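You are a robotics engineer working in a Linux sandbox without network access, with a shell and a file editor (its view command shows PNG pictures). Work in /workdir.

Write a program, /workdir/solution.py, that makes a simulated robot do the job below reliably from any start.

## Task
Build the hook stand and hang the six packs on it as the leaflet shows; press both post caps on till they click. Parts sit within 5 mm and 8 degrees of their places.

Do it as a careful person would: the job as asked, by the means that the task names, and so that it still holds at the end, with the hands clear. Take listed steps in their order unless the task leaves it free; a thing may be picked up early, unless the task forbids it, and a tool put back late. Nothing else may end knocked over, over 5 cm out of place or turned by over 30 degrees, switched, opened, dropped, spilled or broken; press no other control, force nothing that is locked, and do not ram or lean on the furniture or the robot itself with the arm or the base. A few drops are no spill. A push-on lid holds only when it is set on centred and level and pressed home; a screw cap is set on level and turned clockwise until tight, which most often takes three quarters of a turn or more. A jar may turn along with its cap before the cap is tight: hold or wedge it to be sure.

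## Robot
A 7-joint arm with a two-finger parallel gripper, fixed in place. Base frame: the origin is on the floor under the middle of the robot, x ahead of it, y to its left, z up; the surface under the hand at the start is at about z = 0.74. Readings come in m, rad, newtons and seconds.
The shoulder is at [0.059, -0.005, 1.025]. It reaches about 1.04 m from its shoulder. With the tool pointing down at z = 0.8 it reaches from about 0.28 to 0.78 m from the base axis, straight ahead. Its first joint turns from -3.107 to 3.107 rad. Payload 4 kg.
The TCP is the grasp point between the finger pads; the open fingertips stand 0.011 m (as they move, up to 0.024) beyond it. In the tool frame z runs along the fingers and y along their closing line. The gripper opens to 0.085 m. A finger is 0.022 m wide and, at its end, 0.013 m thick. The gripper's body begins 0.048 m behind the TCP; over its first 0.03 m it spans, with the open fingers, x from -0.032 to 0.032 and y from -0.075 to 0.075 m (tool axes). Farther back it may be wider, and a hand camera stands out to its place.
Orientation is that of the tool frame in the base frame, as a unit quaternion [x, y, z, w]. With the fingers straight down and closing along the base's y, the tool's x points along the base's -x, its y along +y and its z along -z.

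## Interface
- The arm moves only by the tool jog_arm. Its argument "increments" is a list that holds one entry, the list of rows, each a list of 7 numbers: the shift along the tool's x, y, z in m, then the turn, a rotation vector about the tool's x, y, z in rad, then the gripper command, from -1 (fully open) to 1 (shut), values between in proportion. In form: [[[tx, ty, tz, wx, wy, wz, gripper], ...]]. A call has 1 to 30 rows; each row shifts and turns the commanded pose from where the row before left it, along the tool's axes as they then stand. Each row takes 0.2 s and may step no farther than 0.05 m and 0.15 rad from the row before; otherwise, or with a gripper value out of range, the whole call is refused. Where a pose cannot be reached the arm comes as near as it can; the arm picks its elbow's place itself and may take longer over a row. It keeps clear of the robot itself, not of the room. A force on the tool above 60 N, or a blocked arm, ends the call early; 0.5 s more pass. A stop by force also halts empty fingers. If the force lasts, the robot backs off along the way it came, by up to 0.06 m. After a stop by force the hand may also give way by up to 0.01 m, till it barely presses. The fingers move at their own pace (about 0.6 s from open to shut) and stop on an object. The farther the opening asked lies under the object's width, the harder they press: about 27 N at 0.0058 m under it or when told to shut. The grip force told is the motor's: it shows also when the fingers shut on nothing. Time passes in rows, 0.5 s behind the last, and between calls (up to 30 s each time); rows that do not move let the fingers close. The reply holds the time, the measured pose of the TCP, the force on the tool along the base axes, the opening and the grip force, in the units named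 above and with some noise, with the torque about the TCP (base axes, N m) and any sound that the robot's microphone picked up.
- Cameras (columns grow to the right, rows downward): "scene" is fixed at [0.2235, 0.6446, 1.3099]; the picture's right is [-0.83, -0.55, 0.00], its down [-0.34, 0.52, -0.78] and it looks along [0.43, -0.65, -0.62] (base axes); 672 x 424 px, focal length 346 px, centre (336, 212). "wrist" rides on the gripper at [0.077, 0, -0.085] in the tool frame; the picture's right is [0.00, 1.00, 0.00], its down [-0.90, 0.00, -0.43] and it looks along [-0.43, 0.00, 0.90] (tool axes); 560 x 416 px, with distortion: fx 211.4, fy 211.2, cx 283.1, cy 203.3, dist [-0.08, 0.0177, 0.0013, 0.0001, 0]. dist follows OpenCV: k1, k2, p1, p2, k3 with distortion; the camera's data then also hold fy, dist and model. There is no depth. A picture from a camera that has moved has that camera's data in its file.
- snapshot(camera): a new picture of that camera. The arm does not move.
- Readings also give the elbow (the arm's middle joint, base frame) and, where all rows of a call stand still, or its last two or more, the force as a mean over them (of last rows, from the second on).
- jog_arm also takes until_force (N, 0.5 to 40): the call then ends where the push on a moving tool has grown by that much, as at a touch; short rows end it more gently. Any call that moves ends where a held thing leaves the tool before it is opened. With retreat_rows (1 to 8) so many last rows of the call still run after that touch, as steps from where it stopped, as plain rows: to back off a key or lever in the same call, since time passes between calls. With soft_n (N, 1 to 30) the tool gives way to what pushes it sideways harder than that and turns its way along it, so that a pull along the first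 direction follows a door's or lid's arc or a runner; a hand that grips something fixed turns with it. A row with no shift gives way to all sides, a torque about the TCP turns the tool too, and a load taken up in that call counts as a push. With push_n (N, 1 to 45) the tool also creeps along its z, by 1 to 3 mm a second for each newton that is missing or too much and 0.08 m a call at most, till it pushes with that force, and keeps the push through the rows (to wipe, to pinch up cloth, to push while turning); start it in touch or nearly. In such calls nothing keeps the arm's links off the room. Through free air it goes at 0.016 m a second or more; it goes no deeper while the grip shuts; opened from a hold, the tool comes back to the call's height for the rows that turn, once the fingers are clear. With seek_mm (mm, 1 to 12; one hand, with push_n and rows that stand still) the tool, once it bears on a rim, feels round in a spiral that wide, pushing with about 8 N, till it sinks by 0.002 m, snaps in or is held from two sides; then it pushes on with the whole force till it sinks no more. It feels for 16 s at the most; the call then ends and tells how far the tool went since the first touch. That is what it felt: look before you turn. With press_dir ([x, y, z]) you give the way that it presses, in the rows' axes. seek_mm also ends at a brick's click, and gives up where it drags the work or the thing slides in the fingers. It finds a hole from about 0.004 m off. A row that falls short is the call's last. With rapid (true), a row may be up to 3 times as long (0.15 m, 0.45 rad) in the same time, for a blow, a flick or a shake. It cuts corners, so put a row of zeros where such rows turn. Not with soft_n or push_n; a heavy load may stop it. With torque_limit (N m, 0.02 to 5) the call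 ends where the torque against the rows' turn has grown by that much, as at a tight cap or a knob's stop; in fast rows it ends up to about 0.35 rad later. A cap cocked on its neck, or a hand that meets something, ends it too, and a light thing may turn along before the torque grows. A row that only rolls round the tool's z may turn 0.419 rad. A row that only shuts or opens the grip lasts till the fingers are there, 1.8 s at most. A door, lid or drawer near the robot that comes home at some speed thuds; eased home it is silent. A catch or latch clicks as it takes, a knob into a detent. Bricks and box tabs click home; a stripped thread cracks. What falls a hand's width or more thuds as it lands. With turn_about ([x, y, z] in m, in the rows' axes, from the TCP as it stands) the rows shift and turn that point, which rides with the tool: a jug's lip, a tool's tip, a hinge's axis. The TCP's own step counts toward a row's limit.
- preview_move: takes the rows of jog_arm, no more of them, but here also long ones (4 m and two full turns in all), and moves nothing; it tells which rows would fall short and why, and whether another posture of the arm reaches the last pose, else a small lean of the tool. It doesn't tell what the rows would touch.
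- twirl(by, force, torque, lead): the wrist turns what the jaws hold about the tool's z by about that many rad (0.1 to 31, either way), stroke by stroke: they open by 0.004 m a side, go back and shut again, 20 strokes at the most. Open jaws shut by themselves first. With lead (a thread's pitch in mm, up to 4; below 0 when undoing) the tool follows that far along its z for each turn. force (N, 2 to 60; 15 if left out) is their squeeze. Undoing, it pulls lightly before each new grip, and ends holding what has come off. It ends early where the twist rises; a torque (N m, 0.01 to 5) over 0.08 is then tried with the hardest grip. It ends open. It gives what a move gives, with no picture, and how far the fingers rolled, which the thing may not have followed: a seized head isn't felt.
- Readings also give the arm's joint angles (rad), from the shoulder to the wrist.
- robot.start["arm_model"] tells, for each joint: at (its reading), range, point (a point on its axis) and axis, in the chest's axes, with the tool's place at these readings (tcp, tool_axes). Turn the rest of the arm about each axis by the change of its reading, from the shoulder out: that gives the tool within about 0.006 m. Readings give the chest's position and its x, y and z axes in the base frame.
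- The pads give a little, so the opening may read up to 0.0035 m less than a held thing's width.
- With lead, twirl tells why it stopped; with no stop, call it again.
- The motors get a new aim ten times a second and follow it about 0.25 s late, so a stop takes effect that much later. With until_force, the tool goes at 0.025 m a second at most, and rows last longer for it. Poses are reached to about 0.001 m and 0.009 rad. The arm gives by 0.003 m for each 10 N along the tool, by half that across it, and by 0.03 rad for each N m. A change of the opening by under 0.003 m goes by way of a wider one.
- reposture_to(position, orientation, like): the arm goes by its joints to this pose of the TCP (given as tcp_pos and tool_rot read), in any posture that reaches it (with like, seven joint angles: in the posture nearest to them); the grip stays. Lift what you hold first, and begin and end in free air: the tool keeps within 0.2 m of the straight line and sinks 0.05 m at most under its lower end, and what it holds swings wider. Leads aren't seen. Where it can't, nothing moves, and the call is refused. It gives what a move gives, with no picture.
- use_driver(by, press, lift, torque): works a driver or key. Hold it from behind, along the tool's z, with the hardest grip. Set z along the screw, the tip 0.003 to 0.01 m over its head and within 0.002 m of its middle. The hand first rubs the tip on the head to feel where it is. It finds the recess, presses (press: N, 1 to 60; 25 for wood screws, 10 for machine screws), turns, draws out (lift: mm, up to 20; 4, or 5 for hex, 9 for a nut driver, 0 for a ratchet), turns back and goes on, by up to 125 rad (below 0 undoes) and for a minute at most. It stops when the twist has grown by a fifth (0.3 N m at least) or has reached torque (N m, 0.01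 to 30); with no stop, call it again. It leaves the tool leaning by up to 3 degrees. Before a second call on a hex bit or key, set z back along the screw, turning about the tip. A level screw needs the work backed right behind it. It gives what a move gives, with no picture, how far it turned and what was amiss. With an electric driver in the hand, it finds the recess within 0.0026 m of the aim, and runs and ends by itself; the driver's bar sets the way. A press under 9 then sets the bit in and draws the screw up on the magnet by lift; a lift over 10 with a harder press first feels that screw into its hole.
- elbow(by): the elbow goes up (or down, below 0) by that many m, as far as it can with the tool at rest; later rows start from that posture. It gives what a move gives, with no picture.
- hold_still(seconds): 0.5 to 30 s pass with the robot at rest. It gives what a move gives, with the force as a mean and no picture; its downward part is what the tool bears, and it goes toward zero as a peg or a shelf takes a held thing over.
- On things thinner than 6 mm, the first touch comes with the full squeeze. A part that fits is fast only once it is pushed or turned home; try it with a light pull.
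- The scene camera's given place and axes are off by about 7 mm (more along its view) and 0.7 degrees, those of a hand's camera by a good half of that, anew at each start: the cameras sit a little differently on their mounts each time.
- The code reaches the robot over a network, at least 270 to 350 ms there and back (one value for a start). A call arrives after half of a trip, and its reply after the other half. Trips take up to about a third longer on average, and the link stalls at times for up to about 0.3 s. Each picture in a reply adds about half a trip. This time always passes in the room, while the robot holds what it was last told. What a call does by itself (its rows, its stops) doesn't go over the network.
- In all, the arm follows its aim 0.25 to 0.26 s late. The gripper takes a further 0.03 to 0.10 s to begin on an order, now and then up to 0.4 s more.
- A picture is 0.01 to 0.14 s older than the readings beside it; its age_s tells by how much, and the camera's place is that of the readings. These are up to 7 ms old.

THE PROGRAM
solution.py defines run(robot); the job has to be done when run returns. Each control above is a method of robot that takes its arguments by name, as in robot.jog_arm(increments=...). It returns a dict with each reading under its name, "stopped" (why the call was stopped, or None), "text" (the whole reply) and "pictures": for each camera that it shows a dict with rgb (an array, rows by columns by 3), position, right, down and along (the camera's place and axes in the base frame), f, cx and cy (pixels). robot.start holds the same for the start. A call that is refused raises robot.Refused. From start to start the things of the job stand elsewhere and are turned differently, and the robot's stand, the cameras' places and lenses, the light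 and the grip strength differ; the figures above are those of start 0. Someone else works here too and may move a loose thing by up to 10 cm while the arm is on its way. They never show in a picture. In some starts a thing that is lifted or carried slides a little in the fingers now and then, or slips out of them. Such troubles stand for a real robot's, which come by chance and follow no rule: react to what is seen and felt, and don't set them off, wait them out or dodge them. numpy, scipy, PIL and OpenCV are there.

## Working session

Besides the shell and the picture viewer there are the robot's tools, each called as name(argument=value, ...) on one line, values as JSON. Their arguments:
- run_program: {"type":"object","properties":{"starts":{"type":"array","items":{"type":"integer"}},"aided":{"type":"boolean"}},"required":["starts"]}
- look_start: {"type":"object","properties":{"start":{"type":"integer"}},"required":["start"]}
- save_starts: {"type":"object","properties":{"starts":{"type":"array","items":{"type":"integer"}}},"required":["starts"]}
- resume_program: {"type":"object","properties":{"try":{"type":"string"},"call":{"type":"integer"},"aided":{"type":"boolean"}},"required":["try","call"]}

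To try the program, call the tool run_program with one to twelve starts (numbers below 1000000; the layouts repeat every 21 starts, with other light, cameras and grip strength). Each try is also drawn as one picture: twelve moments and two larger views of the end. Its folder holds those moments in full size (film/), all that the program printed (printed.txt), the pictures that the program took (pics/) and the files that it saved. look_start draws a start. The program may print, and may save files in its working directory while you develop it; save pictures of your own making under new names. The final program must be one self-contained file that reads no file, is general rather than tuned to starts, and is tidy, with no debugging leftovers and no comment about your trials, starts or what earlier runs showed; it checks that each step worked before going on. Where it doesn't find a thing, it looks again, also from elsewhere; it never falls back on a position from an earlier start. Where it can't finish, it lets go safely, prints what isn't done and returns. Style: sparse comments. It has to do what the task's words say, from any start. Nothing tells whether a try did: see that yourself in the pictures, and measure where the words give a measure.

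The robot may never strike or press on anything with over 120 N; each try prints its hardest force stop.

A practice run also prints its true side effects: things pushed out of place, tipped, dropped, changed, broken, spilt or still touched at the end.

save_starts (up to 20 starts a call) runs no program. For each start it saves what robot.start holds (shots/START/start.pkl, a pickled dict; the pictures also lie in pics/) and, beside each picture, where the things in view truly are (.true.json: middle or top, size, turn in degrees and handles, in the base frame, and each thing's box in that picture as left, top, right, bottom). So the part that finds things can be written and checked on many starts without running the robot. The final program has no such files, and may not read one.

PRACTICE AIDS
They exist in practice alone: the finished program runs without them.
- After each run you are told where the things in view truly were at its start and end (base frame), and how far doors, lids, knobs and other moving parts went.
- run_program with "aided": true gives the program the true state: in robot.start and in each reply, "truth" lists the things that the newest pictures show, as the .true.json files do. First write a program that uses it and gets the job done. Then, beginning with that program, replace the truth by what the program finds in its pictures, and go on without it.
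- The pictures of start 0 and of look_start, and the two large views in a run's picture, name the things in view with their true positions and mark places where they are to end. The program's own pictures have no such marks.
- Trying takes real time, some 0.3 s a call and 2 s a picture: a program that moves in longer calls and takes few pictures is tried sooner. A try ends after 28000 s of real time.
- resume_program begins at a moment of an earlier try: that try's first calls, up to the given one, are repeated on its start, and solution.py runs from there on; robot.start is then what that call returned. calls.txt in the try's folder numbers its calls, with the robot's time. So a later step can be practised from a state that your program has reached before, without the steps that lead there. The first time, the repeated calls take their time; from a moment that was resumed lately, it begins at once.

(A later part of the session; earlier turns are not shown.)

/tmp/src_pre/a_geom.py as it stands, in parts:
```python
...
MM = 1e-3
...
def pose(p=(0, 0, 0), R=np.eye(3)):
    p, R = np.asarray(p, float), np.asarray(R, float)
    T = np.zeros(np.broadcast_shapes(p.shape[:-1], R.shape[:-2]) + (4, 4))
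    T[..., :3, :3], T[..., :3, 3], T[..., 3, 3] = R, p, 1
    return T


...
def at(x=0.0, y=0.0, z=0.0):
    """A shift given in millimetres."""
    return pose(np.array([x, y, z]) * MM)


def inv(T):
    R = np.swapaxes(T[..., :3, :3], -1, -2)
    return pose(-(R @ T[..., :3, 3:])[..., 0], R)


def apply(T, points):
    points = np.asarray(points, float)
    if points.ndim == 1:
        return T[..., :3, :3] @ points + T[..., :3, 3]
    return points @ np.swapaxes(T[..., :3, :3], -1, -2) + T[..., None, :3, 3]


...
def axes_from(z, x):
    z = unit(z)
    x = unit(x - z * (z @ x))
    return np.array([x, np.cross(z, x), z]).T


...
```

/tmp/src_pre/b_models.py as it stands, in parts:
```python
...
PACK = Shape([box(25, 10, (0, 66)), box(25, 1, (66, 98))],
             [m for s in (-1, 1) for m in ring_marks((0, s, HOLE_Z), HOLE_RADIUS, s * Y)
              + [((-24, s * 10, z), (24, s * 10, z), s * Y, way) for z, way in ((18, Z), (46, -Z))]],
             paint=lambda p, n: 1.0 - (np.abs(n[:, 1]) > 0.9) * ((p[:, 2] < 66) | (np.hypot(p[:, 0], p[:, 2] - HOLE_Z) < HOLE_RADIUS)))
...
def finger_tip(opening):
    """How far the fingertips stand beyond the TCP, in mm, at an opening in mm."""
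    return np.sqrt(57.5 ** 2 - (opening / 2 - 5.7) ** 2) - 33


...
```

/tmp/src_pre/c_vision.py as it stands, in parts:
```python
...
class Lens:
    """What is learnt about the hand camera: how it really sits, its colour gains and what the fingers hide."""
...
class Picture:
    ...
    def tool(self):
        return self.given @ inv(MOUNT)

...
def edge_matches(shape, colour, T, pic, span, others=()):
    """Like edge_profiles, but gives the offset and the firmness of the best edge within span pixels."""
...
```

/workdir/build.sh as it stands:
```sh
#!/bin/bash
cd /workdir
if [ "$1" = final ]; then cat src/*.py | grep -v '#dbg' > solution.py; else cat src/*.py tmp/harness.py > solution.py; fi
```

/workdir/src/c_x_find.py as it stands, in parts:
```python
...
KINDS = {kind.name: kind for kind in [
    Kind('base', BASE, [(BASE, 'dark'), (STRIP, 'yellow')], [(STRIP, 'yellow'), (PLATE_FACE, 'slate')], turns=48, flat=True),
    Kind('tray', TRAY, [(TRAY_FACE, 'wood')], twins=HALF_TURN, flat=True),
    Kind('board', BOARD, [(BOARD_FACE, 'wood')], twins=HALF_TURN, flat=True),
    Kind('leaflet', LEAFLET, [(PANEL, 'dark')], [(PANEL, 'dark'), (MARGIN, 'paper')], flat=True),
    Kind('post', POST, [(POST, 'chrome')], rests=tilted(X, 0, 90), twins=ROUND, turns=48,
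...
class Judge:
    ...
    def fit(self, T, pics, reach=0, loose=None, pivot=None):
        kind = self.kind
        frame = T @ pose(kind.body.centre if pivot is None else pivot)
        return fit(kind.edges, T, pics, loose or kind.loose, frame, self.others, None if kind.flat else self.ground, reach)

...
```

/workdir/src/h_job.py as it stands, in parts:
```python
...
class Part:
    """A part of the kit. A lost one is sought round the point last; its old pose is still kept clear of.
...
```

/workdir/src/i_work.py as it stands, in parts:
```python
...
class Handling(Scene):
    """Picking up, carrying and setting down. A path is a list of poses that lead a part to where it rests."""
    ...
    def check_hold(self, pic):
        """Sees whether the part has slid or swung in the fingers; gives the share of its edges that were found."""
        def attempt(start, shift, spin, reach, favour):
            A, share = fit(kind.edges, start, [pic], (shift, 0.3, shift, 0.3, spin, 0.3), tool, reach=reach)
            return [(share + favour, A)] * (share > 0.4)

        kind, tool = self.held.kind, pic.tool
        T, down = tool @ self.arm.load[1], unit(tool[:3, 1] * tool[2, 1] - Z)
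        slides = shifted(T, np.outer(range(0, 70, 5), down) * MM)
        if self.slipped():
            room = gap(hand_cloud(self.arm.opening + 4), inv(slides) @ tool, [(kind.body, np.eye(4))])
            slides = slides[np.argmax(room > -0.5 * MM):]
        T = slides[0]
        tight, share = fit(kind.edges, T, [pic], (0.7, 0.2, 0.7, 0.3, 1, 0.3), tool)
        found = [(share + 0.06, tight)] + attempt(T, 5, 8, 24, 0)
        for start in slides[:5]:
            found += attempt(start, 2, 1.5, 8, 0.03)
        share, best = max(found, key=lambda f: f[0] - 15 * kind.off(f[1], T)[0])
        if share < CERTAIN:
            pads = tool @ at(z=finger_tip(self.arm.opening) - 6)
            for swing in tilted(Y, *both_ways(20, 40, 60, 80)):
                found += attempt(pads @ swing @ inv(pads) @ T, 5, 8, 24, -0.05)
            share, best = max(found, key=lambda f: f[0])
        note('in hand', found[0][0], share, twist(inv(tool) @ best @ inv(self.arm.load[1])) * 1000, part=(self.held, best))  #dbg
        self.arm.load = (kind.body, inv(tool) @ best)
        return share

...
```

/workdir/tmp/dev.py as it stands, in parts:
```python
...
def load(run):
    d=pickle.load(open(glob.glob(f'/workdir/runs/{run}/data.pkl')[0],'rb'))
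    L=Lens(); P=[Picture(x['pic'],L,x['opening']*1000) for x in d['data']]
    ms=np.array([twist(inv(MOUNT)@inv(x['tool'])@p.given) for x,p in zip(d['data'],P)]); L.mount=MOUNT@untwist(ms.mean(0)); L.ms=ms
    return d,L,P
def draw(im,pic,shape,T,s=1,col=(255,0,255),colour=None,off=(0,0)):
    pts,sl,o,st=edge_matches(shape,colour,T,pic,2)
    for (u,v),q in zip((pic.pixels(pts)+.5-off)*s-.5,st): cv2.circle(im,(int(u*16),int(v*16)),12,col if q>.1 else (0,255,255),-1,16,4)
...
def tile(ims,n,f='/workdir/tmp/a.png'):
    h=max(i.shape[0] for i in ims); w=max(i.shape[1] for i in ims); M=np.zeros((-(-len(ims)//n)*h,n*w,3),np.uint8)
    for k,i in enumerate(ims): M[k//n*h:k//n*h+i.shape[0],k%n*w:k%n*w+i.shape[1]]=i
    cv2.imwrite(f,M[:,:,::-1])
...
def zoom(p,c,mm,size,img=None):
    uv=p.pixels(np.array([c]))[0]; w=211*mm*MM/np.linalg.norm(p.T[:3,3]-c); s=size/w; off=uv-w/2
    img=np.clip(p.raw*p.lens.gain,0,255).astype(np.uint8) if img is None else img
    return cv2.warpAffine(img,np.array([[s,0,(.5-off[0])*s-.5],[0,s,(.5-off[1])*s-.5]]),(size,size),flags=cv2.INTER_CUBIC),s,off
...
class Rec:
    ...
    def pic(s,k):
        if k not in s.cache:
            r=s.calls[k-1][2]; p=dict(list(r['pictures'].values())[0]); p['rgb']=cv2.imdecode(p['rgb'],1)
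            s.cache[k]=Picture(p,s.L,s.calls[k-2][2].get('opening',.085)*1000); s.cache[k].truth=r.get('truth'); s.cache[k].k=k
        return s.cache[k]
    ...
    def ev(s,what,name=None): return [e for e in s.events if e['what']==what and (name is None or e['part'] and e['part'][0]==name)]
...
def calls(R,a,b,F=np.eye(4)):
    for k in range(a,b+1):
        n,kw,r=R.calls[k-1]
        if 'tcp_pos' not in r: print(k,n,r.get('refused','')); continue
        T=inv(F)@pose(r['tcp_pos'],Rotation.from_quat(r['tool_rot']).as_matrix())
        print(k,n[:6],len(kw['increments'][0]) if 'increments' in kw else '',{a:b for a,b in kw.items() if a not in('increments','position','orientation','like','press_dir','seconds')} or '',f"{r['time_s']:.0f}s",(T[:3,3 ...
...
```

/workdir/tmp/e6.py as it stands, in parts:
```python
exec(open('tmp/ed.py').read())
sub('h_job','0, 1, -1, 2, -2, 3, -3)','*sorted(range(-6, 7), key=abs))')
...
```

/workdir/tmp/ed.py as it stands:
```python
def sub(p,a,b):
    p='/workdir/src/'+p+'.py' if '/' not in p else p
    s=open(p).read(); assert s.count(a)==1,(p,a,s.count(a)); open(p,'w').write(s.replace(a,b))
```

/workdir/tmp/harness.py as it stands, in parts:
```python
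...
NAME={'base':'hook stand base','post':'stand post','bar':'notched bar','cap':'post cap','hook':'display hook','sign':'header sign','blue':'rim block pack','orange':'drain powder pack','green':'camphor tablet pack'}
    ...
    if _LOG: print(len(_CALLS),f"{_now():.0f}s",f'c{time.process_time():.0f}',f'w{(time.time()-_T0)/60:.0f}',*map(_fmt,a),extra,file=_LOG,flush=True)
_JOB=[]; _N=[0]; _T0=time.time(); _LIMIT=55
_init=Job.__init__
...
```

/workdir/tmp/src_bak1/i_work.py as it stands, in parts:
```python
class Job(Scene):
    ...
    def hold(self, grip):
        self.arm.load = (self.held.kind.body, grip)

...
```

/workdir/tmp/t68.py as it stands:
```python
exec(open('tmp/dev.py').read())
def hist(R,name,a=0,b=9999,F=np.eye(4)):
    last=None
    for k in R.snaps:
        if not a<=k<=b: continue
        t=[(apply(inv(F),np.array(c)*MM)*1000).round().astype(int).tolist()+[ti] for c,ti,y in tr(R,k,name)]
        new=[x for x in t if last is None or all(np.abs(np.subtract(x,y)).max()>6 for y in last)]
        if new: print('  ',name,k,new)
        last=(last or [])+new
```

```bash
cd /workdir && cat > tmp/t84.py <<'E'
exec(open('tmp/t68.py').read())
ims=[]
for run,c in (('017_start117',520),('017_start121',583)):
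    R=Rec(run); e=[e for e in R.ev('in hand') if e['call']==c][0]; p=R.pic(c); T0=p.tool@e['load']; T1=e['part'][1]
    for T in (None,T0,T1):
        im,s,off=zoom(p,apply(T0,np.array([0,0,.05])),130,380)
        if T is not None: draw(im,p,PACK,T,s,colour='green',off=off)
        ims.append(im)
tile(ims,3)
E
export OMP_NUM_THREADS=1 OPENBLAS_NUM_THREADS=1; python3 tmp/t84.py; sed -n '/^def edge_profiles/,/^def calibrate/p' src/c_vision.py; grep -h "in hand" runs/01[67]_*/log.txt | grep -c . 
```

```text
def edge_profiles(shape, colour, T, pic, steps, others):
    """The shape's visible edge points, how each shifts across its edge in the picture as it moves, and
    how strong an edge the picture has at the given pixel offsets from it."""
    colour = colour if colour in CONTRAST else None
    eye = apply(inv(T), pic.T[:3, 3])
    sight = shape.edge - eye
    front_a, front_b = (shape.side_a * sight).sum(1) < 0, (shape.side_b * sight).sum(1) < 0
    rim = (front_a != front_b) & ~shape.mark
    crease = front_a & front_b & shape.sharp & ~shape.mark & (colour is None)
    keep = np.nonzero(rim | crease | shape.mark & ((shape.side_a * unit(sight)).sum(1) < -0.2))[0]
    keep = keep[pic.in_frame(pic.pixels(apply(T, shape.edge[keep])))]
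    across = np.cross(unit(sight[keep]), shape.along[keep])
    wide = np.linalg.norm(across, axis=1) > 0.25
    keep, across = keep[wide], unit(across[wide])
    out = np.where(shape.mark[keep, None], shape.side_b[keep], shape.side_a[keep] + shape.side_b[keep])
    across *= np.sign((across * out).sum(1))[:, None]
    local = shape.edge[keep]
    seen = ~shape.blocks(eye, local, -0.1 * MM) & ~pic.hides(apply(T, local), others)
    if colour:
        seen &= shape.mark[keep] | ~shape.blocks(eye, local + across * 1.5 * MM, short=-1)
    points, keep, across = apply(T, local[seen]), keep[seen], across[seen] @ T[:3, :3].T
    if not len(points):
        return points, points, np.zeros((0, len(steps)), np.float32)
    uv = pic.pixels(points)
    slope = np.stack([pic.pixels(points + d * 1e-5) - uv for d in np.eye(3)], -1) / 1e-5
    tangent = unit(np.einsum('nij,nj->ni', slope, shape.along[keep] @ T[:3, :3].T))
    normal = tangent[:, ::-1] * [1, -1]
    normal *= np.sign(np.einsum('ni,nij,nj->n', normal, slope, across))[:, None]
    spots = uv[:, None] + steps[:, None] * normal[:, None]
    profile = sum(pic.sample(pic.contrast(colour), spots + side * tangent[:, None]) for side in (-1, 0, 1)) / 3
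    rise = ndimage.gaussian_filter1d(profile, 1.2, axis=1, order=1, mode='nearest') * 2
    response = np.maximum(-rise, 0) if colour else np.sqrt((rise ** 2).mean(2))
    return points, np.einsum('ni,nij->nj', normal, slope), response * pic.in_frame(spots, 2)


def pixel_steps(span):
    return np.arange(-np.ceil(span) - 2, np.ceil(span) + 2.1, 0.5, dtype=np.float32)


def edge_matches(shape, colour, T, pic, span, others=()):
    """Like edge_profiles, but gives the offset and the firmness of the best edge within span pixels."""
    steps = pixel_steps(span)
    points, slope, response = edge_profiles(shape, colour, T, pic, steps, others)
    before, here, after, steps = response[:, :-2], response[:, 1:-1], response[:, 2:], steps[1:-1]
    peak = (here >= before) & (here > after) & (np.abs(steps) <= span)
    merit = (peak * here) ** (1.0 if colour in CONTRAST else 0.5) * np.exp(-(steps / span) ** 2)
    i, k = np.arange(len(points)), merit.argmax(1)
    a, b, c = before[i, k], here[i, k], after[i, k]
    offset = steps[k] + 0.25 * np.clip((a - c) / np.minimum(a - 2 * b + c, -1e-6), -1, 1)
    return points, slope, offset, soft(b, 4, 5) * (merit[i, k] > 0)


def motion_rows(points, slope, T):
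    g, p = slope @ T[:3, :3], apply(inv(T), points)
    return np.c_[g, np.cross(p, g)]


def robust_step(J, offset, weight, span, stiffness, pull, stops=None):
    """The motion that best explains the offsets; stops are rows and gaps that may not fall below zero."""
    x, scale, pressed = np.zeros(J.shape[1]), span, False
    rows, gaps = stops or (np.zeros((0, len(x))), np.zeros(0))
    for _ in range(5):
        w = weight / (1 + ((offset - J @ x) / scale) ** 2) ** 2
        pressed = pressed | (gaps + rows @ x < -0.3 * MM)
        firm = rows.T * pressed * 3e8 / max(pressed.sum(), 1)
        x = np.linalg.solve((J.T * w) @ J + firm @ rows + np.diag(stiffness), (J.T * w) @ offset - firm @ gaps + pull)
        scale = max(scale * 0.7, 0.7)
    return x


def best_overlay(J, response, steps, sigma, stops):
    """The motion, of about sigma at most, that lays the edge points best on the picture's edges."""
    merit = (response / (response + 5)).astype(np.float32)
    first = np.arange(len(J))[:, None] * len(steps)
    J, rows, gaps = (J * sigma * 2).astype(np.float32), stops[0] * sigma, stops[1][:, None]
    found = []
    for _ in range(3):
        mean, spread = np.zeros(6), np.eye(6)
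        for blur in np.geomspace(steps[-1] / 3, 0.5, 9):
            eased = cv2.GaussianBlur(cv2.dilate(merit, np.ones((1, 2 * int(blur) + 1))), (0, 1), 1.5 * blur)
            x = RANDOM.multivariate_normal(mean, spread, 200, method='cholesky').T
            k = np.clip(J @ x.astype(np.float32) + len(steps) / 2, 0, len(steps) - 1).astype(np.intp)
            score = eased.take(first + k).mean(0) - 0.004 * (x ** 2).sum(0) - 25 * np.maximum(-gaps - rows @ x, 0).max(0, initial=0)
            best = x[:, np.argsort(-score)[:20]]
            mean, spread = best.mean(1), 0.85 * np.cov(best) + 0.2 * spread
        found.append((score.max(), mean * sigma))
    return max(found, key=lambda f: f[0])[1]


def fit(looks, T, pics, loose, frame=None, others=(), ground=None, reach=0):
    """Refines the pose T by the edges in the pictures; gives it and the share of its edges that were found.

    loose says in mm and degrees, along the axes of frame, how far the pose may well be off. With reach, a search
    over that many pixels comes first. ground gives the points of a pose that may not sink and their room below.
    """
    T, frame = (untwist(twist(A)) for A in (T, T if frame is None else frame))
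    start, count = T, 0
    rel, sigma = inv(T) @ frame, np.array(loose) * np.repeat([MM, DEG], 3)
    for k, span in enumerate([reach] * bool(reach) + [3, 2, 2]):
        F, wide = T @ rel, reach and k == 0
        found = [edge_profiles(shape, colour, T, pic, pixel_steps(span), others) if wide else
                 edge_matches(shape, colour, T, pic, span, others) for shape, colour in looks for pic in pics]
        if sum(len(f[0]) for f in found) < 8:
            return start, 0.0
        points, slope, *seen = (np.concatenate(f) for f in zip(*found))
        feet, gaps = ground(T) if ground else (np.zeros((0, 3)), np.zeros(0))
        J, stops = motion_rows(points, slope, F), (motion_rows(feet, np.tile(Z, (len(feet), 1)), F), gaps)
        if wide:
            some = slice(None, None, len(J) // 500 + 1)
            x = best_overlay(J[some], seen[0][some], pixel_steps(span), sigma, stops)
        else:
            x = robust_step(J, *seen, span * 0.6, 6 / sigma ** 2, 6 / sigma ** 2 * twist(inv(F) @ frame), stops)
        T, count = F @ untwist(x) @ inv(rel), max(count, len(J))
    slack = np.maximum(1, 0.6 * MM * np.linalg.norm(slope, axis=1))
    return T, float(seen[1] @ np.exp(-((seen[0] - J @ x) / slack) ** 2)) / count


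def calibrate(lens, things, pics):
334
```

View /workdir/tmp/a.png

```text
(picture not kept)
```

```bash
cd /workdir && sed -n '/^class Shape/,/^def box/p' src/b_models.py | head -70; grep -n "CONTRAST = " -A6 src/c_vision.py; cat > tmp/t85.py <<'E'
exec(open('tmp/t68.py').read())
out=[]
for d in sorted(glob.glob('runs/01[67]_start*')):
    try: R=Rec(os.path.basename(d))
    except Exception as x: continue
    for e in R.ev('in hand'):
        c=e['call']; r=R.calls[c-1][2]
        if not r.get('pictures') or not r.get('truth'): continue
        name=e['part'][0]; ts=[t for t in r['truth'] if t['name']==NAME[name]]
        if not ts: continue
        T=e['part'][1]; t=min(ts,key=lambda t:np.linalg.norm(apply(T,KINDS[name].body.centre)-t['centre']))
        p=dict(list(r['pictures'].values())[0])
        out.append(dict(run=d[5:],call=c,name=name,pic=p,opening=R.calls[c-2][2]['opening']*1000,fix=e['fix'],gain=e['gain'],load=e['load'],t=t,T=T))
pickle.dump(out,open('tmp/hold.pkl','wb')); print(len(out))
E
export OMP_NUM_THREADS=1 OPENBLAS_NUM_THREADS=1; python3 tmp/t85.py
```

```text
class Shape:
    """A set of solids with points along their edges and over their faces.

    Marks are printed edges: (point, point, face normal, way out of the part's colour).
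    """

    def __init__(self, solids, marks=(), step=2.5, patch=6.0, paint=None):
        self.solids = solids
        self.planes = np.concatenate([s.planes for s in solids])
        self.first = np.cumsum([0] + [len(s.planes) for s in solids[:-1]])
        self.corners = np.concatenate([s.corners for s in solids])
        self.centre = (self.corners.min(0) + self.corners.max(0)) / 2
        self.radius = np.linalg.norm(self.corners - self.centre, axis=1).max()
        if step:
            self._sample_edges(marks, step * MM)
        if patch:
            self._sample_faces(patch * MM, paint)

    def depth(self, points):
        if len(points) > 6000:
            return np.concatenate([self.depth(some) for some in np.array_split(points, len(points) // 3000)])
        return np.maximum.reduceat(points @ self.planes[:, :3].T + self.planes[:, 3], self.first, axis=1)

    def _sample_edges(self, marks, step):
        rows = []
        lines = [(k, *e) for k, s in enumerate(self.solids) for e in s.edges]
        for k, a, b, n, m in lines + [(-1, np.array(a) * MM, np.array(b) * MM, n, m) for a, b, n, m in marks]:
            count = max(1, round(np.linalg.norm(b - a) / step))
            rows += [np.r_[a + (b - a) * (i + 0.5) / count, unit(b - a), n, m, k] for i in range(count)]
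        rows = np.array(rows)
        depth = self.depth(rows[:, :3])
        depth[np.arange(len(rows)), rows[:, 12].astype(int)] = 1
        rows = rows[(depth.min(1) > 0.1 * MM) | (rows[:, 12] < 0)]
        self.edge, self.along, self.side_a, self.side_b = np.split(rows[:, :12], 4, axis=1)
        self.mark = rows[:, 12] < 0
        self.sharp = (self.side_a * self.side_b).sum(1) < 0.8

    def _sample_faces(self, patch, paint):
        rows = []
        for k, s in enumerate(self.solids):
            area = np.linalg.norm(np.cross(*np.swapaxes(s.triangles[:, 1:] - s.triangles[:, :1], 0, 1)), axis=1) / 2
            count = max(4, round(area.sum() / patch ** 2))
            i = np.arange(count) + 0.5
            face = np.searchsorted(np.cumsum(area), i / count * area.sum())
            u, v = np.sqrt(i * 0.7548777 % 1)[:, None], (i * 0.5698403 % 1)[:, None]
            a, b, c = np.swapaxes(s.triangles[face], 0, 1)
            p = a * (1 - u) + u * (b * (1 - v) + c * v)
            depth = self.depth(p)
            depth[:, k] = 1
            rows.append(np.c_[p, s.normals[face] * area.sum() / count][depth.min(1) > 0.1 * MM])
        self.skin, self.skin_area = np.split(np.concatenate(rows), 2, axis=1)
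        self.tint = paint(self.skin / MM, unit(self.skin_area)) if paint else np.ones(len(self.skin))

    def blocks(self, eye, points, grow=0.0, short=1.5 * MM):
        """Which of the sight lines from eye to the points pass through the shape."""
        ray = points - eye
        rate = ray @ self.planes[:, :3].T
        rate[np.abs(rate) < 1e-12] = 1e-12
        t = -(self.planes[:, :3] @ eye + self.planes[:, 3] - grow) / rate
        enter = np.maximum.reduceat(np.where(rate < 0, t, 0), self.first, axis=1)
        leave = np.minimum.reduceat(np.where(rate > 0, t, np.inf), self.first, axis=1)
        return ((enter < leave) & (enter < 1 - short / np.linalg.norm(ray, axis=1)[:, None])).any(1)


def ring_marks(centre, radius, normal, sides=16):
    R = axes_from(normal, X)
    angle = np.arange(2 * sides + 1) * np.pi / sides
    way = np.c_[np.cos(angle), np.sin(angle)] @ R[:, :2].T
    points = np.array(centre) + way * radius / np.cos(np.pi / sides)
    return [(points[i], points[i + 2], normal, -way[i + 1]) for i in range(0, 2 * sides, 2)]
9:CONTRAST = {
10-    'blue': lambda r, g, b: b - r,
11-    'green': lambda r, g, b: g - (r + r + b) / 3,
12-    'orange': lambda r, g, b: r - g,
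13-    'red': lambda r, g, b: 0.7 * r - g,
14-    'yellow': lambda r, g, b: (g - b) * 0.8,
15-    'dark': lambda r, g, b: -(r + g) / 2,
334
```

```bash
cd /workdir && cat > tmp/t86.py <<'E'
exec(open('tmp/dev.py').read())
D=pickle.load(open('tmp/hold.pkl','rb'))
class A: pass
def test(names,label,show=3.0):
    res={}; bad=[]
    for d in D:
        if d['name'] not in names: continue
        L=Lens(); L.fix,L.gain=d['fix'],d['gain']; p=dict(d['pic']); p['rgb']=cv2.imdecode(p['rgb'],1); pic=Picture(p,L,d['opening'])
        j=Handling.__new__(Handling); j.arm=A(); k=KINDS[d['name']]; j.arm.load=(k.body,d['load']); j.arm.opening=d['opening']; j.held=Part(k)
        j.slipped=lambda: False
        if d['opening']<{'post':11,'cap':17,'hook':4,'sign':2,'bar':2}.get(d['name'],15): continue
        share=j.check_hold(pic); T=pic.tool@j.arm.load[1]
        e=(apply(T,k.body.centre)-d['t']['centre'])*1000; e0=(apply(pic.tool@d['load'],k.body.centre)-d['t']['centre'])*1000
        res.setdefault(d['name'],[]).append((*e,share,np.linalg.norm(e0)))
        if abs(e[2])>show-0.5 or np.linalg.norm(e)>show+1: bad.append(f"{d['run'][2]}_{d['run'][-3:]}:{d['call']} {d['name']} {e.round(1)} {share:.2f} was {np.linalg.norm(e0):.1f}")
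    for n,r in res.items():
        r=np.array(r); print(label,n,len(r),'median z %.2f'%np.median(r[:,2]),'|e| med %.2f p90 %.2f'%tuple(np.percentile(np.linalg.norm(r[:,:3],axis=1),[50,90])),'share %.2f'%np.median(r[:,3]))
    return bad
if sys.argv[1:]:
    v=sys.argv[1]
    if v!='a':
        z=PACK.edge[:,2]/MM; lo=18 if v=='b' else 0
        keep=~((np.abs(PACK.along[:,2])>.9)&(z>lo)&(z<46)&~PACK.mark)
        for f in ('edge','along','side_a','side_b','mark','sharp'): setattr(PACK,f,getattr(PACK,f)[keep])
    for b in test(('blue','green','orange'),v): print('   ',b)
E
export OMP_NUM_THREADS=1 OPENBLAS_NUM_THREADS=1; python3 tmp/t86.py a > tmp/o1.txt & python3 tmp/t86.py b > tmp/o2.txt; wait; python3 tmp/t86.py c; cat tmp/o1.txt tmp/o2.txt
```

```text
c blue 42 median z -0.17 |e| med 1.52 p90 3.61 share 0.74
c orange 37 median z 0.00 |e| med 1.51 p90 2.11 share 0.80
c green 46 median z -0.23 |e| med 1.43 p90 3.71 share 0.76
    6_110:382 green [-1.1 -0.9 -2.5] 0.80 was 1.4
    6_114:956 green [-2.9  0.8 -4.2] 0.80 was 2.4
    7_111:551 blue [-2.  -0.9 -2.8] 0.68 was 1.5
    7_111:631 green [-2.2 -1.  -3.3] 0.65 was 1.3
    7_116:464 blue [ 7.7  0.7 43.5] 0.51 was 45.2
    7_116:468 blue [-13.1   1.   43.7] 0.70 was 45.6
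    7_116:544 blue [0.3 0.1 4.4] 0.45 was 4.8
    7_116:572 blue [-2.6  0.2 -2.5] 0.84 was 6.9
    7_116:704 blue [-0.3  0.7 -5. ] 0.96 was 1.7
    7_117:520 green [-0.7  0.  -3.8] 0.79 was 0.9
    7_117:564 green [ 1.5 -0.5 -3.3] 0.82 was 1.7
    7_117:618 green [-1.2  0.3 -3.4] 0.79 was 1.1
    7_117:662 green [ 0.9 -0.2 -3.5] 0.79 was 1.6
    7_117:839 green [-1.  -0.1 -3.6] 0.78 was 0.8
    7_118:615 green [-0.7 -0.5 -2.5] 0.71 was 5.5
    7_120:765 orange [ 2.7  0.3 -3.1] 0.66 was 2.0
    7_121:583 green [-2.  -0.1 -3.8] 0.72 was 0.3
a blue 42 median z -0.09 |e| med 1.50 p90 2.80 share 0.70
a orange 37 median z -0.02 |e| med 1.53 p90 2.32 share 0.67
a green 46 median z -0.28 |e| med 1.62 p90 3.83 share 0.66
    6_106:886 green [-0.4 -0.1 -2.9] 0.80 was 1.3
    6_110:382 green [-1.4 -0.9 -2.9] 0.68 was 1.4
    6_114:655 green [-2.7  1.2 -4.2] 0.74 was 2.0
    6_114:956 green [-2.9  0.8 -4.2] 0.73 was 2.4
    7_111:631 green [-2.2 -1.1 -3.4] 0.59 was 1.3
    7_116:464 blue [ 7.7  0.7 43.5] 0.51 was 45.2
    7_116:468 blue [-13.1   1.   43.7] 0.70 was 45.6
    7_116:704 blue [-0.3  0.7 -5. ] 0.96 was 1.7
    7_117:520 green [-0.7  0.  -3.8] 0.72 was 0.9
    7_117:618 green [-1.2  0.3 -3.4] 0.71 was 1.1
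    7_117:839 green [-1.  -0.1 -3.6] 0.71 was 0.8
    7_118:615 green [-0.7 -0.5 -2.6] 0.64 was 5.5
    7_120:600 green [-0.1  0.  -3.7] 0.73 was 1.3
    7_120:765 orange [ 2.7  0.3 -3.1] 0.64 was 2.0
    7_121:583 green [-2.  -0.1 -3.8] 0.66 was 0.3
    7_124:749 green [ 0.1  0.2 -3.7] 0.83 was 1.4
b blue 42 median z -0.19 |e| med 1.59 p90 3.70 share 0.73
b orange 37 median z -0.09 |e| med 1.54 p90 2.23 share 0.78
b green 46 median z -0.30 |e| med 1.60 p90 3.84 share 0.75
    6_106:886 green [-0.4 -0.1 -2.9] 0.84 was 1.3
    6_110:382 green [-1.2 -0.9 -2.7] 0.79 was 1.4
    6_114:655 green [-2.8  1.3 -4.2] 0.82 was 2.0
    6_114:956 green [-3.   0.8 -4.3] 0.82 was 2.4
    7_111:551 blue [-2.  -0.9 -2.8] 0.66 was 1.5
    7_111:631 green [-2.2 -1.1 -3.4] 0.67 was 1.3
    7_112:1694 blue [-2.   0.7 -3.5] 0.77 was 5.0
    7_116:464 blue [ 7.7  0.7 43.5] 0.51 was 45.2
    7_116:468 blue [-13.1   1.   43.7] 0.70 was 45.6
    7_116:572 blue [-2.6  0.2 -2.6] 0.82 was 6.9
    7_116:704 blue [-0.3  0.7 -5. ] 0.96 was 1.7
    7_117:520 green [-0.7  0.  -3.8] 0.80 was 0.9
    7_117:618 green [-1.2  0.3 -3.4] 0.81 was 1.1
    7_117:839 green [-1.  -0.1 -3.6] 0.80 was 0.8
    7_118:615 green [-0.7 -0.5 -2.6] 0.72 was 5.5
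    7_120:600 green [-0.1  0.  -3.7] 0.80 was 1.3
    7_120:765 orange [ 2.7  0.3 -3.1] 0.66 was 2.0
    7_121:583 green [-2.  -0.1 -3.8] 0.74 was 0.3
    7_124:749 green [ 0.1  0.2 -3.7] 0.90 was 1.4
```

```bash
cd /workdir && cat > tmp/t84.py <<'E'
exec(open('tmp/dev.py').read())
D=pickle.load(open('tmp/hold.pkl','rb')); ims=[]
for run,c in (('017_start116',704),('017_start124',749)):
    d=[d for d in D if d['run']==run and d['call']==c][0]
    L=Lens(); L.fix,L.gain=d['fix'],d['gain']; p=dict(d['pic']); p['rgb']=cv2.imdecode(p['rgb'],1); p=Picture(p,L,d['opening'])
    T0=p.tool@d['load']; print(d['t'], (apply(T0,PACK.centre)*1000).round(1), p.tool[:3,2], (d['load'][:3,3]*1000).round(1))
    for T in (T0,d['T']):
        im,s,off=zoom(p,apply(T0,np.array([0,0,.06])),95,560); im=(255*(im/255)**.6).astype(np.uint8)
        draw(im,p,PACK,T,s,colour=d['name'],off=off); ims.append(im)
        pts,sl,o,st=edge_matches(PACK,d['name'],T,p,4); loc=apply(inv(T),pts)*1000
        for nm,m in (('top',loc[:,2]>97),('hole',(loc[:,2]>70)&(loc[:,2]<95)&(abs(loc[:,0])<9)),('46',abs(loc[:,2]-46)<.1),('18',abs(loc[:,2]-18)<.1),('bot',loc[:,2]<.1),('side',abs(loc[:,0])>24.9)): print(nm,m.sum(),np.median(o[m]).round(2) if m.any() else '',end=' | ')
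        print()
tile(ims,2)
E
export OMP_NUM_THREADS=1 OPENBLAS_NUM_THREADS=1; python3 tmp/t84.py
```

```text
{'name': 'rim block pack', 'centre': [0.511, 0.21, 0.872], 'size': [0.05, 0.02, 0.098], 'yaw': 88.0, 'tilt': 1, 'foot_top_z': [0.822, 0.921]} [509.5 210.7 871.8] [ 0.636 -0.023 -0.771] [-28.   -0.   56.6]
top 0  | hole 0  | 46 0  | 18 0  | bot 20 -3.14 | side 2 -0.57 | 
top 0  | hole 0  | 46 0  | 18 0  | bot 20 -0.19 | side 2 0.95 | 
{'name': 'camphor tablet pack', 'centre': [0.441, 0.15, 0.873], 'size': [0.05, 0.02, 0.098], 'yaw': -96.0, 'tilt': 0, 'foot_top_z': [0.824, 0.922]} [442.4 150.  872.9] [ 0.176 -0.016 -0.984] [-10.5  -0.   81.4]
top 18 -1.29 | hole 16 0.43 | 46 19 -0.07 | 18 19 -0.25 | bot 20 0.15 | side 46 -0.59 | 
top 18 0.09 | hole 16 -0.0 | 46 19 -0.06 | 18 19 -0.15 | bot 20 -0.07 | side 47 0.01 | 
```

View /workdir/tmp/a.png

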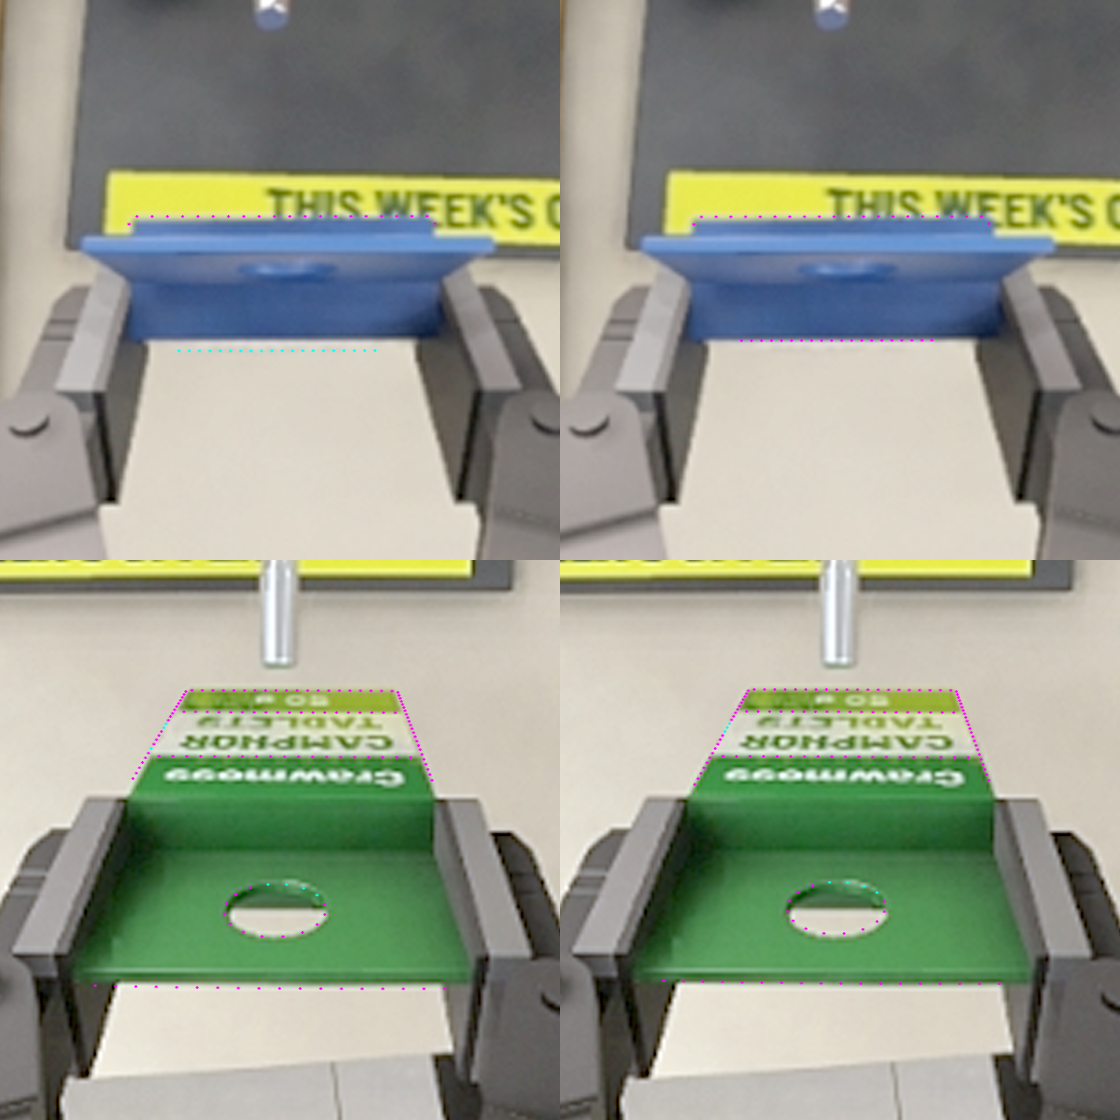

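```bash
cd /workdir && export OMP_NUM_THREADS=1 OPENBLAS_NUM_THREADS=1 && cat > tmp/t87.py <<'E'
import sys; sys.argv=sys.argv[:1]
exec(open('tmp/t86.py').read())
for b in test(list(KINDS),'',3.2): print('   ',b)
E
python3 tmp/t87.py > tmp/o1.txt; cat > tmp/p1.py <<'E'
exec(open('tmp/ed.py').read())
sub('i_work','''        def attempt(start, shift, spin, reach, favour):
            A, share = fit(kind.edges, start, [pic], (shift, 0.3, shift, 0.3, spin, 0.3), tool, reach=reach)
            return [(share + favour, A)] * (share > 0.4)
''','''        def attempt(start, aside, slide, spin, reach, favour):
            plumb = pose(tool[:3, 3], axes_from(down, np.cross(tool[:3, 1], down)))
            A, share = fit(kind.edges, start, [pic], (aside, 0.3, slide, 0.3, spin, 0.3), plumb, reach=reach)
            return [(share + favour, A)] * (share > 0.4)
''')
sub('i_work','''attempt(T, 5, 8, 24, 0)''','''attempt(T, 5, 5, 8, 24, -0.06)''')
sub('i_work','''attempt(start, 2, 1.5, 8, 0.03)''','''attempt(start, 0.6, 2.5, 1.2, 8, 0.03)''')
sub('i_work','''attempt(pads @ swing @ inv(pads) @ T, 5, 8, 24, -0.05)''','''attempt(pads @ swing @ inv(pads) @ T, 5, 5, 8, 24, -0.08)''')
E
python3 tmp/p1.py; python3 tmp/t87.py > tmp/o2.txt; grep -v "green \[" tmp/o1.txt; echo; cat tmp/o2.txt; grep -n "def axes_from" -A4 src/a_geom.py
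```

```text
 post 47 median z -0.12 |e| med 1.32 p90 2.07 share 0.82
 bar 19 median z 0.21 |e| med 1.30 p90 2.90 share 0.73
 cap 36 median z -0.23 |e| med 1.41 p90 1.74 share 0.88
 hook 81 median z -0.69 |e| med 1.66 p90 3.08 share 0.69
 blue 42 median z -0.09 |e| med 1.50 p90 2.81 share 0.70
 orange 37 median z -0.02 |e| med 1.53 p90 2.32 share 0.67
 green 46 median z -0.28 |e| med 1.62 p90 3.83 share 0.66
 sign 20 median z -0.34 |e| med 1.37 p90 1.88 share 0.87
    6_106:714 hook [ 0.5 -1.4 -3.6] 0.69 was 0.6
    6_114:189 bar [-0.7  0.5 -4.7] 0.89 was 0.7
    7_107:542 hook [-0.3  1.4 -2.9] 0.80 was 3.1
    7_108:221 post [ 21.8 -31.3  16.7] 0.45 was 3.0
    7_108:963 sign [-0.9  0.1 -6.3] 0.95 was 1.5
    7_113:332 hook [ 2.9  1.2 -3.1] 0.54 was 21.6
    7_116:464 blue [ 7.7  0.7 43.5] 0.51 was 45.2
    7_116:468 blue [-13.1   1.   43.7] 0.70 was 45.6
    7_116:704 blue [-0.3  0.7 -5. ] 0.96 was 1.7
    7_118:318 hook [ 1.1 -5.  -0.8] 0.56 was 5.4
    7_118:488 hook [-0.7 -0.1  3.3] 0.44 was 13.6
    7_120:765 orange [ 2.7  0.3 -3.1] 0.64 was 2.0
    7_124:253 bar [ 1.2 -0.2  4.4] 0.50 was 4.6

 post 47 median z -0.08 |e| med 1.32 p90 2.03 share 0.81
 bar 19 median z 0.06 |e| med 1.07 p90 2.61 share 0.74
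 cap 36 median z -0.21 |e| med 1.37 p90 1.74 share 0.86
 hook 81 median z -0.62 |e| med 1.60 p90 2.73 share 0.68
 blue 42 median z -0.02 |e| med 1.44 p90 4.18 share 0.70
 orange 37 median z 0.02 |e| med 1.48 p90 2.13 share 0.67
 green 46 median z -0.07 |e| med 1.28 p90 1.92 share 0.64
 sign 20 median z -0.39 |e| med 1.35 p90 2.85 share 0.88
    6_114:189 bar [-0.7  0.1 -4.9] 0.87 was 0.7
    7_107:542 hook [-0.3  1.4 -2.9] 0.80 was 3.1
    7_108:221 post [ 21.8 -31.3  16.7] 0.42 was 3.0
    7_108:963 sign [-0.9  0.1 -6.5] 0.95 was 1.5
    7_113:332 hook [ 8.7 -0.1 19.8] 0.23 was 21.6
    7_116:432 hook [-2.4 -0.3 -2.8] 0.69 was 3.1
    7_116:464 blue [ 7.7  0.7 43.5] 0.48 was 45.2
    7_116:468 blue [-13.1   1.   43.7] 0.70 was 45.6
    7_116:704 blue [-0.6  0.7 -4.2] 0.87 was 1.7
    7_118:318 hook [ 1.1 -5.  -0.8] 0.56 was 5.4
    7_120:251 hook [ 0.7  0.3 -3.5] 0.66 was 1.0
    7_120:846 sign [ 1.2 -0.3 -5.7] 0.94 was 0.8
    7_124:253 bar [ 1.2 -0.2  4.4] 0.50 was 4.6
    7_124:512 hook [ 1.   0.3 -3.2] 0.66 was 1.0
    7_124:607 hook [4.1 2.7 1.6] 0.50 was 5.1
    7_124:670 blue [-0.3 -0.2 -4.7] 0.76 was 1.0
    7_125:535 blue [-1.1  1.2 -5.6] 0.70 was 1.5
83:def axes_from(z, x):
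84-    z = unit(z)
85-    x = unit(x - z * (z @ x))
86-    return np.array([x, np.cross(z, x), z]).T
87-
```

```bash
cd /workdir && export OMP_NUM_THREADS=1 OPENBLAS_NUM_THREADS=1 && cat > tmp/p1.py <<'E'
exec(open('tmp/ed.py').read())
sub('i_work','''[(share + 0.06, tight)] + attempt(T, 5, 5, 8, 24, -0.06)''','''[(share + 0.06, tight)] + attempt(T, 1.2, 0.6, 1, 6, 0.06) + attempt(T, 5, 5, 8, 24, -0.06)''')
sub('i_work','''            pads = tool @ at(z=finger_tip(self.arm.opening) - 6)
''','''            for start in slides[1:7]:
                found += attempt(start, 2, 2.5, 3, 10, 0)
            pads = tool @ at(z=finger_tip(self.arm.opening) - 6)
''')
E
python3 tmp/p1.py; python3 tmp/t87.py
```

```text
 post 47 median z -0.08 |e| med 1.34 p90 1.95 share 0.84
 bar 19 median z 0.25 |e| med 1.13 p90 2.71 share 0.74
 cap 36 median z -0.19 |e| med 1.40 p90 1.74 share 0.87
 hook 81 median z -0.44 |e| med 1.60 p90 2.73 share 0.68
 blue 42 median z -0.00 |e| med 1.37 p90 3.05 share 0.71
 orange 37 median z -0.02 |e| med 1.41 p90 2.00 share 0.68
 green 46 median z -0.12 |e| med 1.31 p90 1.92 share 0.64
 sign 20 median z -0.25 |e| med 1.31 p90 1.91 share 0.90
    6_114:189 bar [-0.7  0.1 -4.9] 0.87 was 0.7
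    7_107:542 hook [-0.3  1.4 -2.9] 0.80 was 3.1
    7_108:221 post [ 21.8 -31.3  16.7] 0.40 was 3.0
    7_108:963 sign [-0.9  0.1 -6.5] 0.95 was 1.5
    7_113:332 hook [  6.6   2.2 -10.3] 0.52 was 21.6
    7_116:432 hook [-2.4 -0.3 -2.9] 0.70 was 3.1
    7_116:464 blue [ 7.7  0.7 43.5] 0.48 was 45.2
    7_116:468 blue [-13.1   1.   43.8] 0.71 was 45.6
    7_116:704 blue [-0.6  0.7 -4.2] 0.87 was 1.7
    7_118:318 hook [ 1.1 -5.  -0.8] 0.56 was 5.4
    7_124:253 bar [ 1.2 -0.2  4.4] 0.50 was 4.6
    7_124:512 hook [ 1.   0.3 -3.2] 0.65 was 1.0
    7_124:670 blue [-0.3 -0.2 -4.7] 0.76 was 1.0
```

```bash
cd /workdir && sed -i 's/_LIMIT=55/_LIMIT=50/' tmp/harness.py && ./build.sh && python3 -c "
import time;t=time.time();exec(open('solution.py').read());print(time.time()-t)"; cp -r src tmp/src_bak10
```

```text
3.0277135372161865
```

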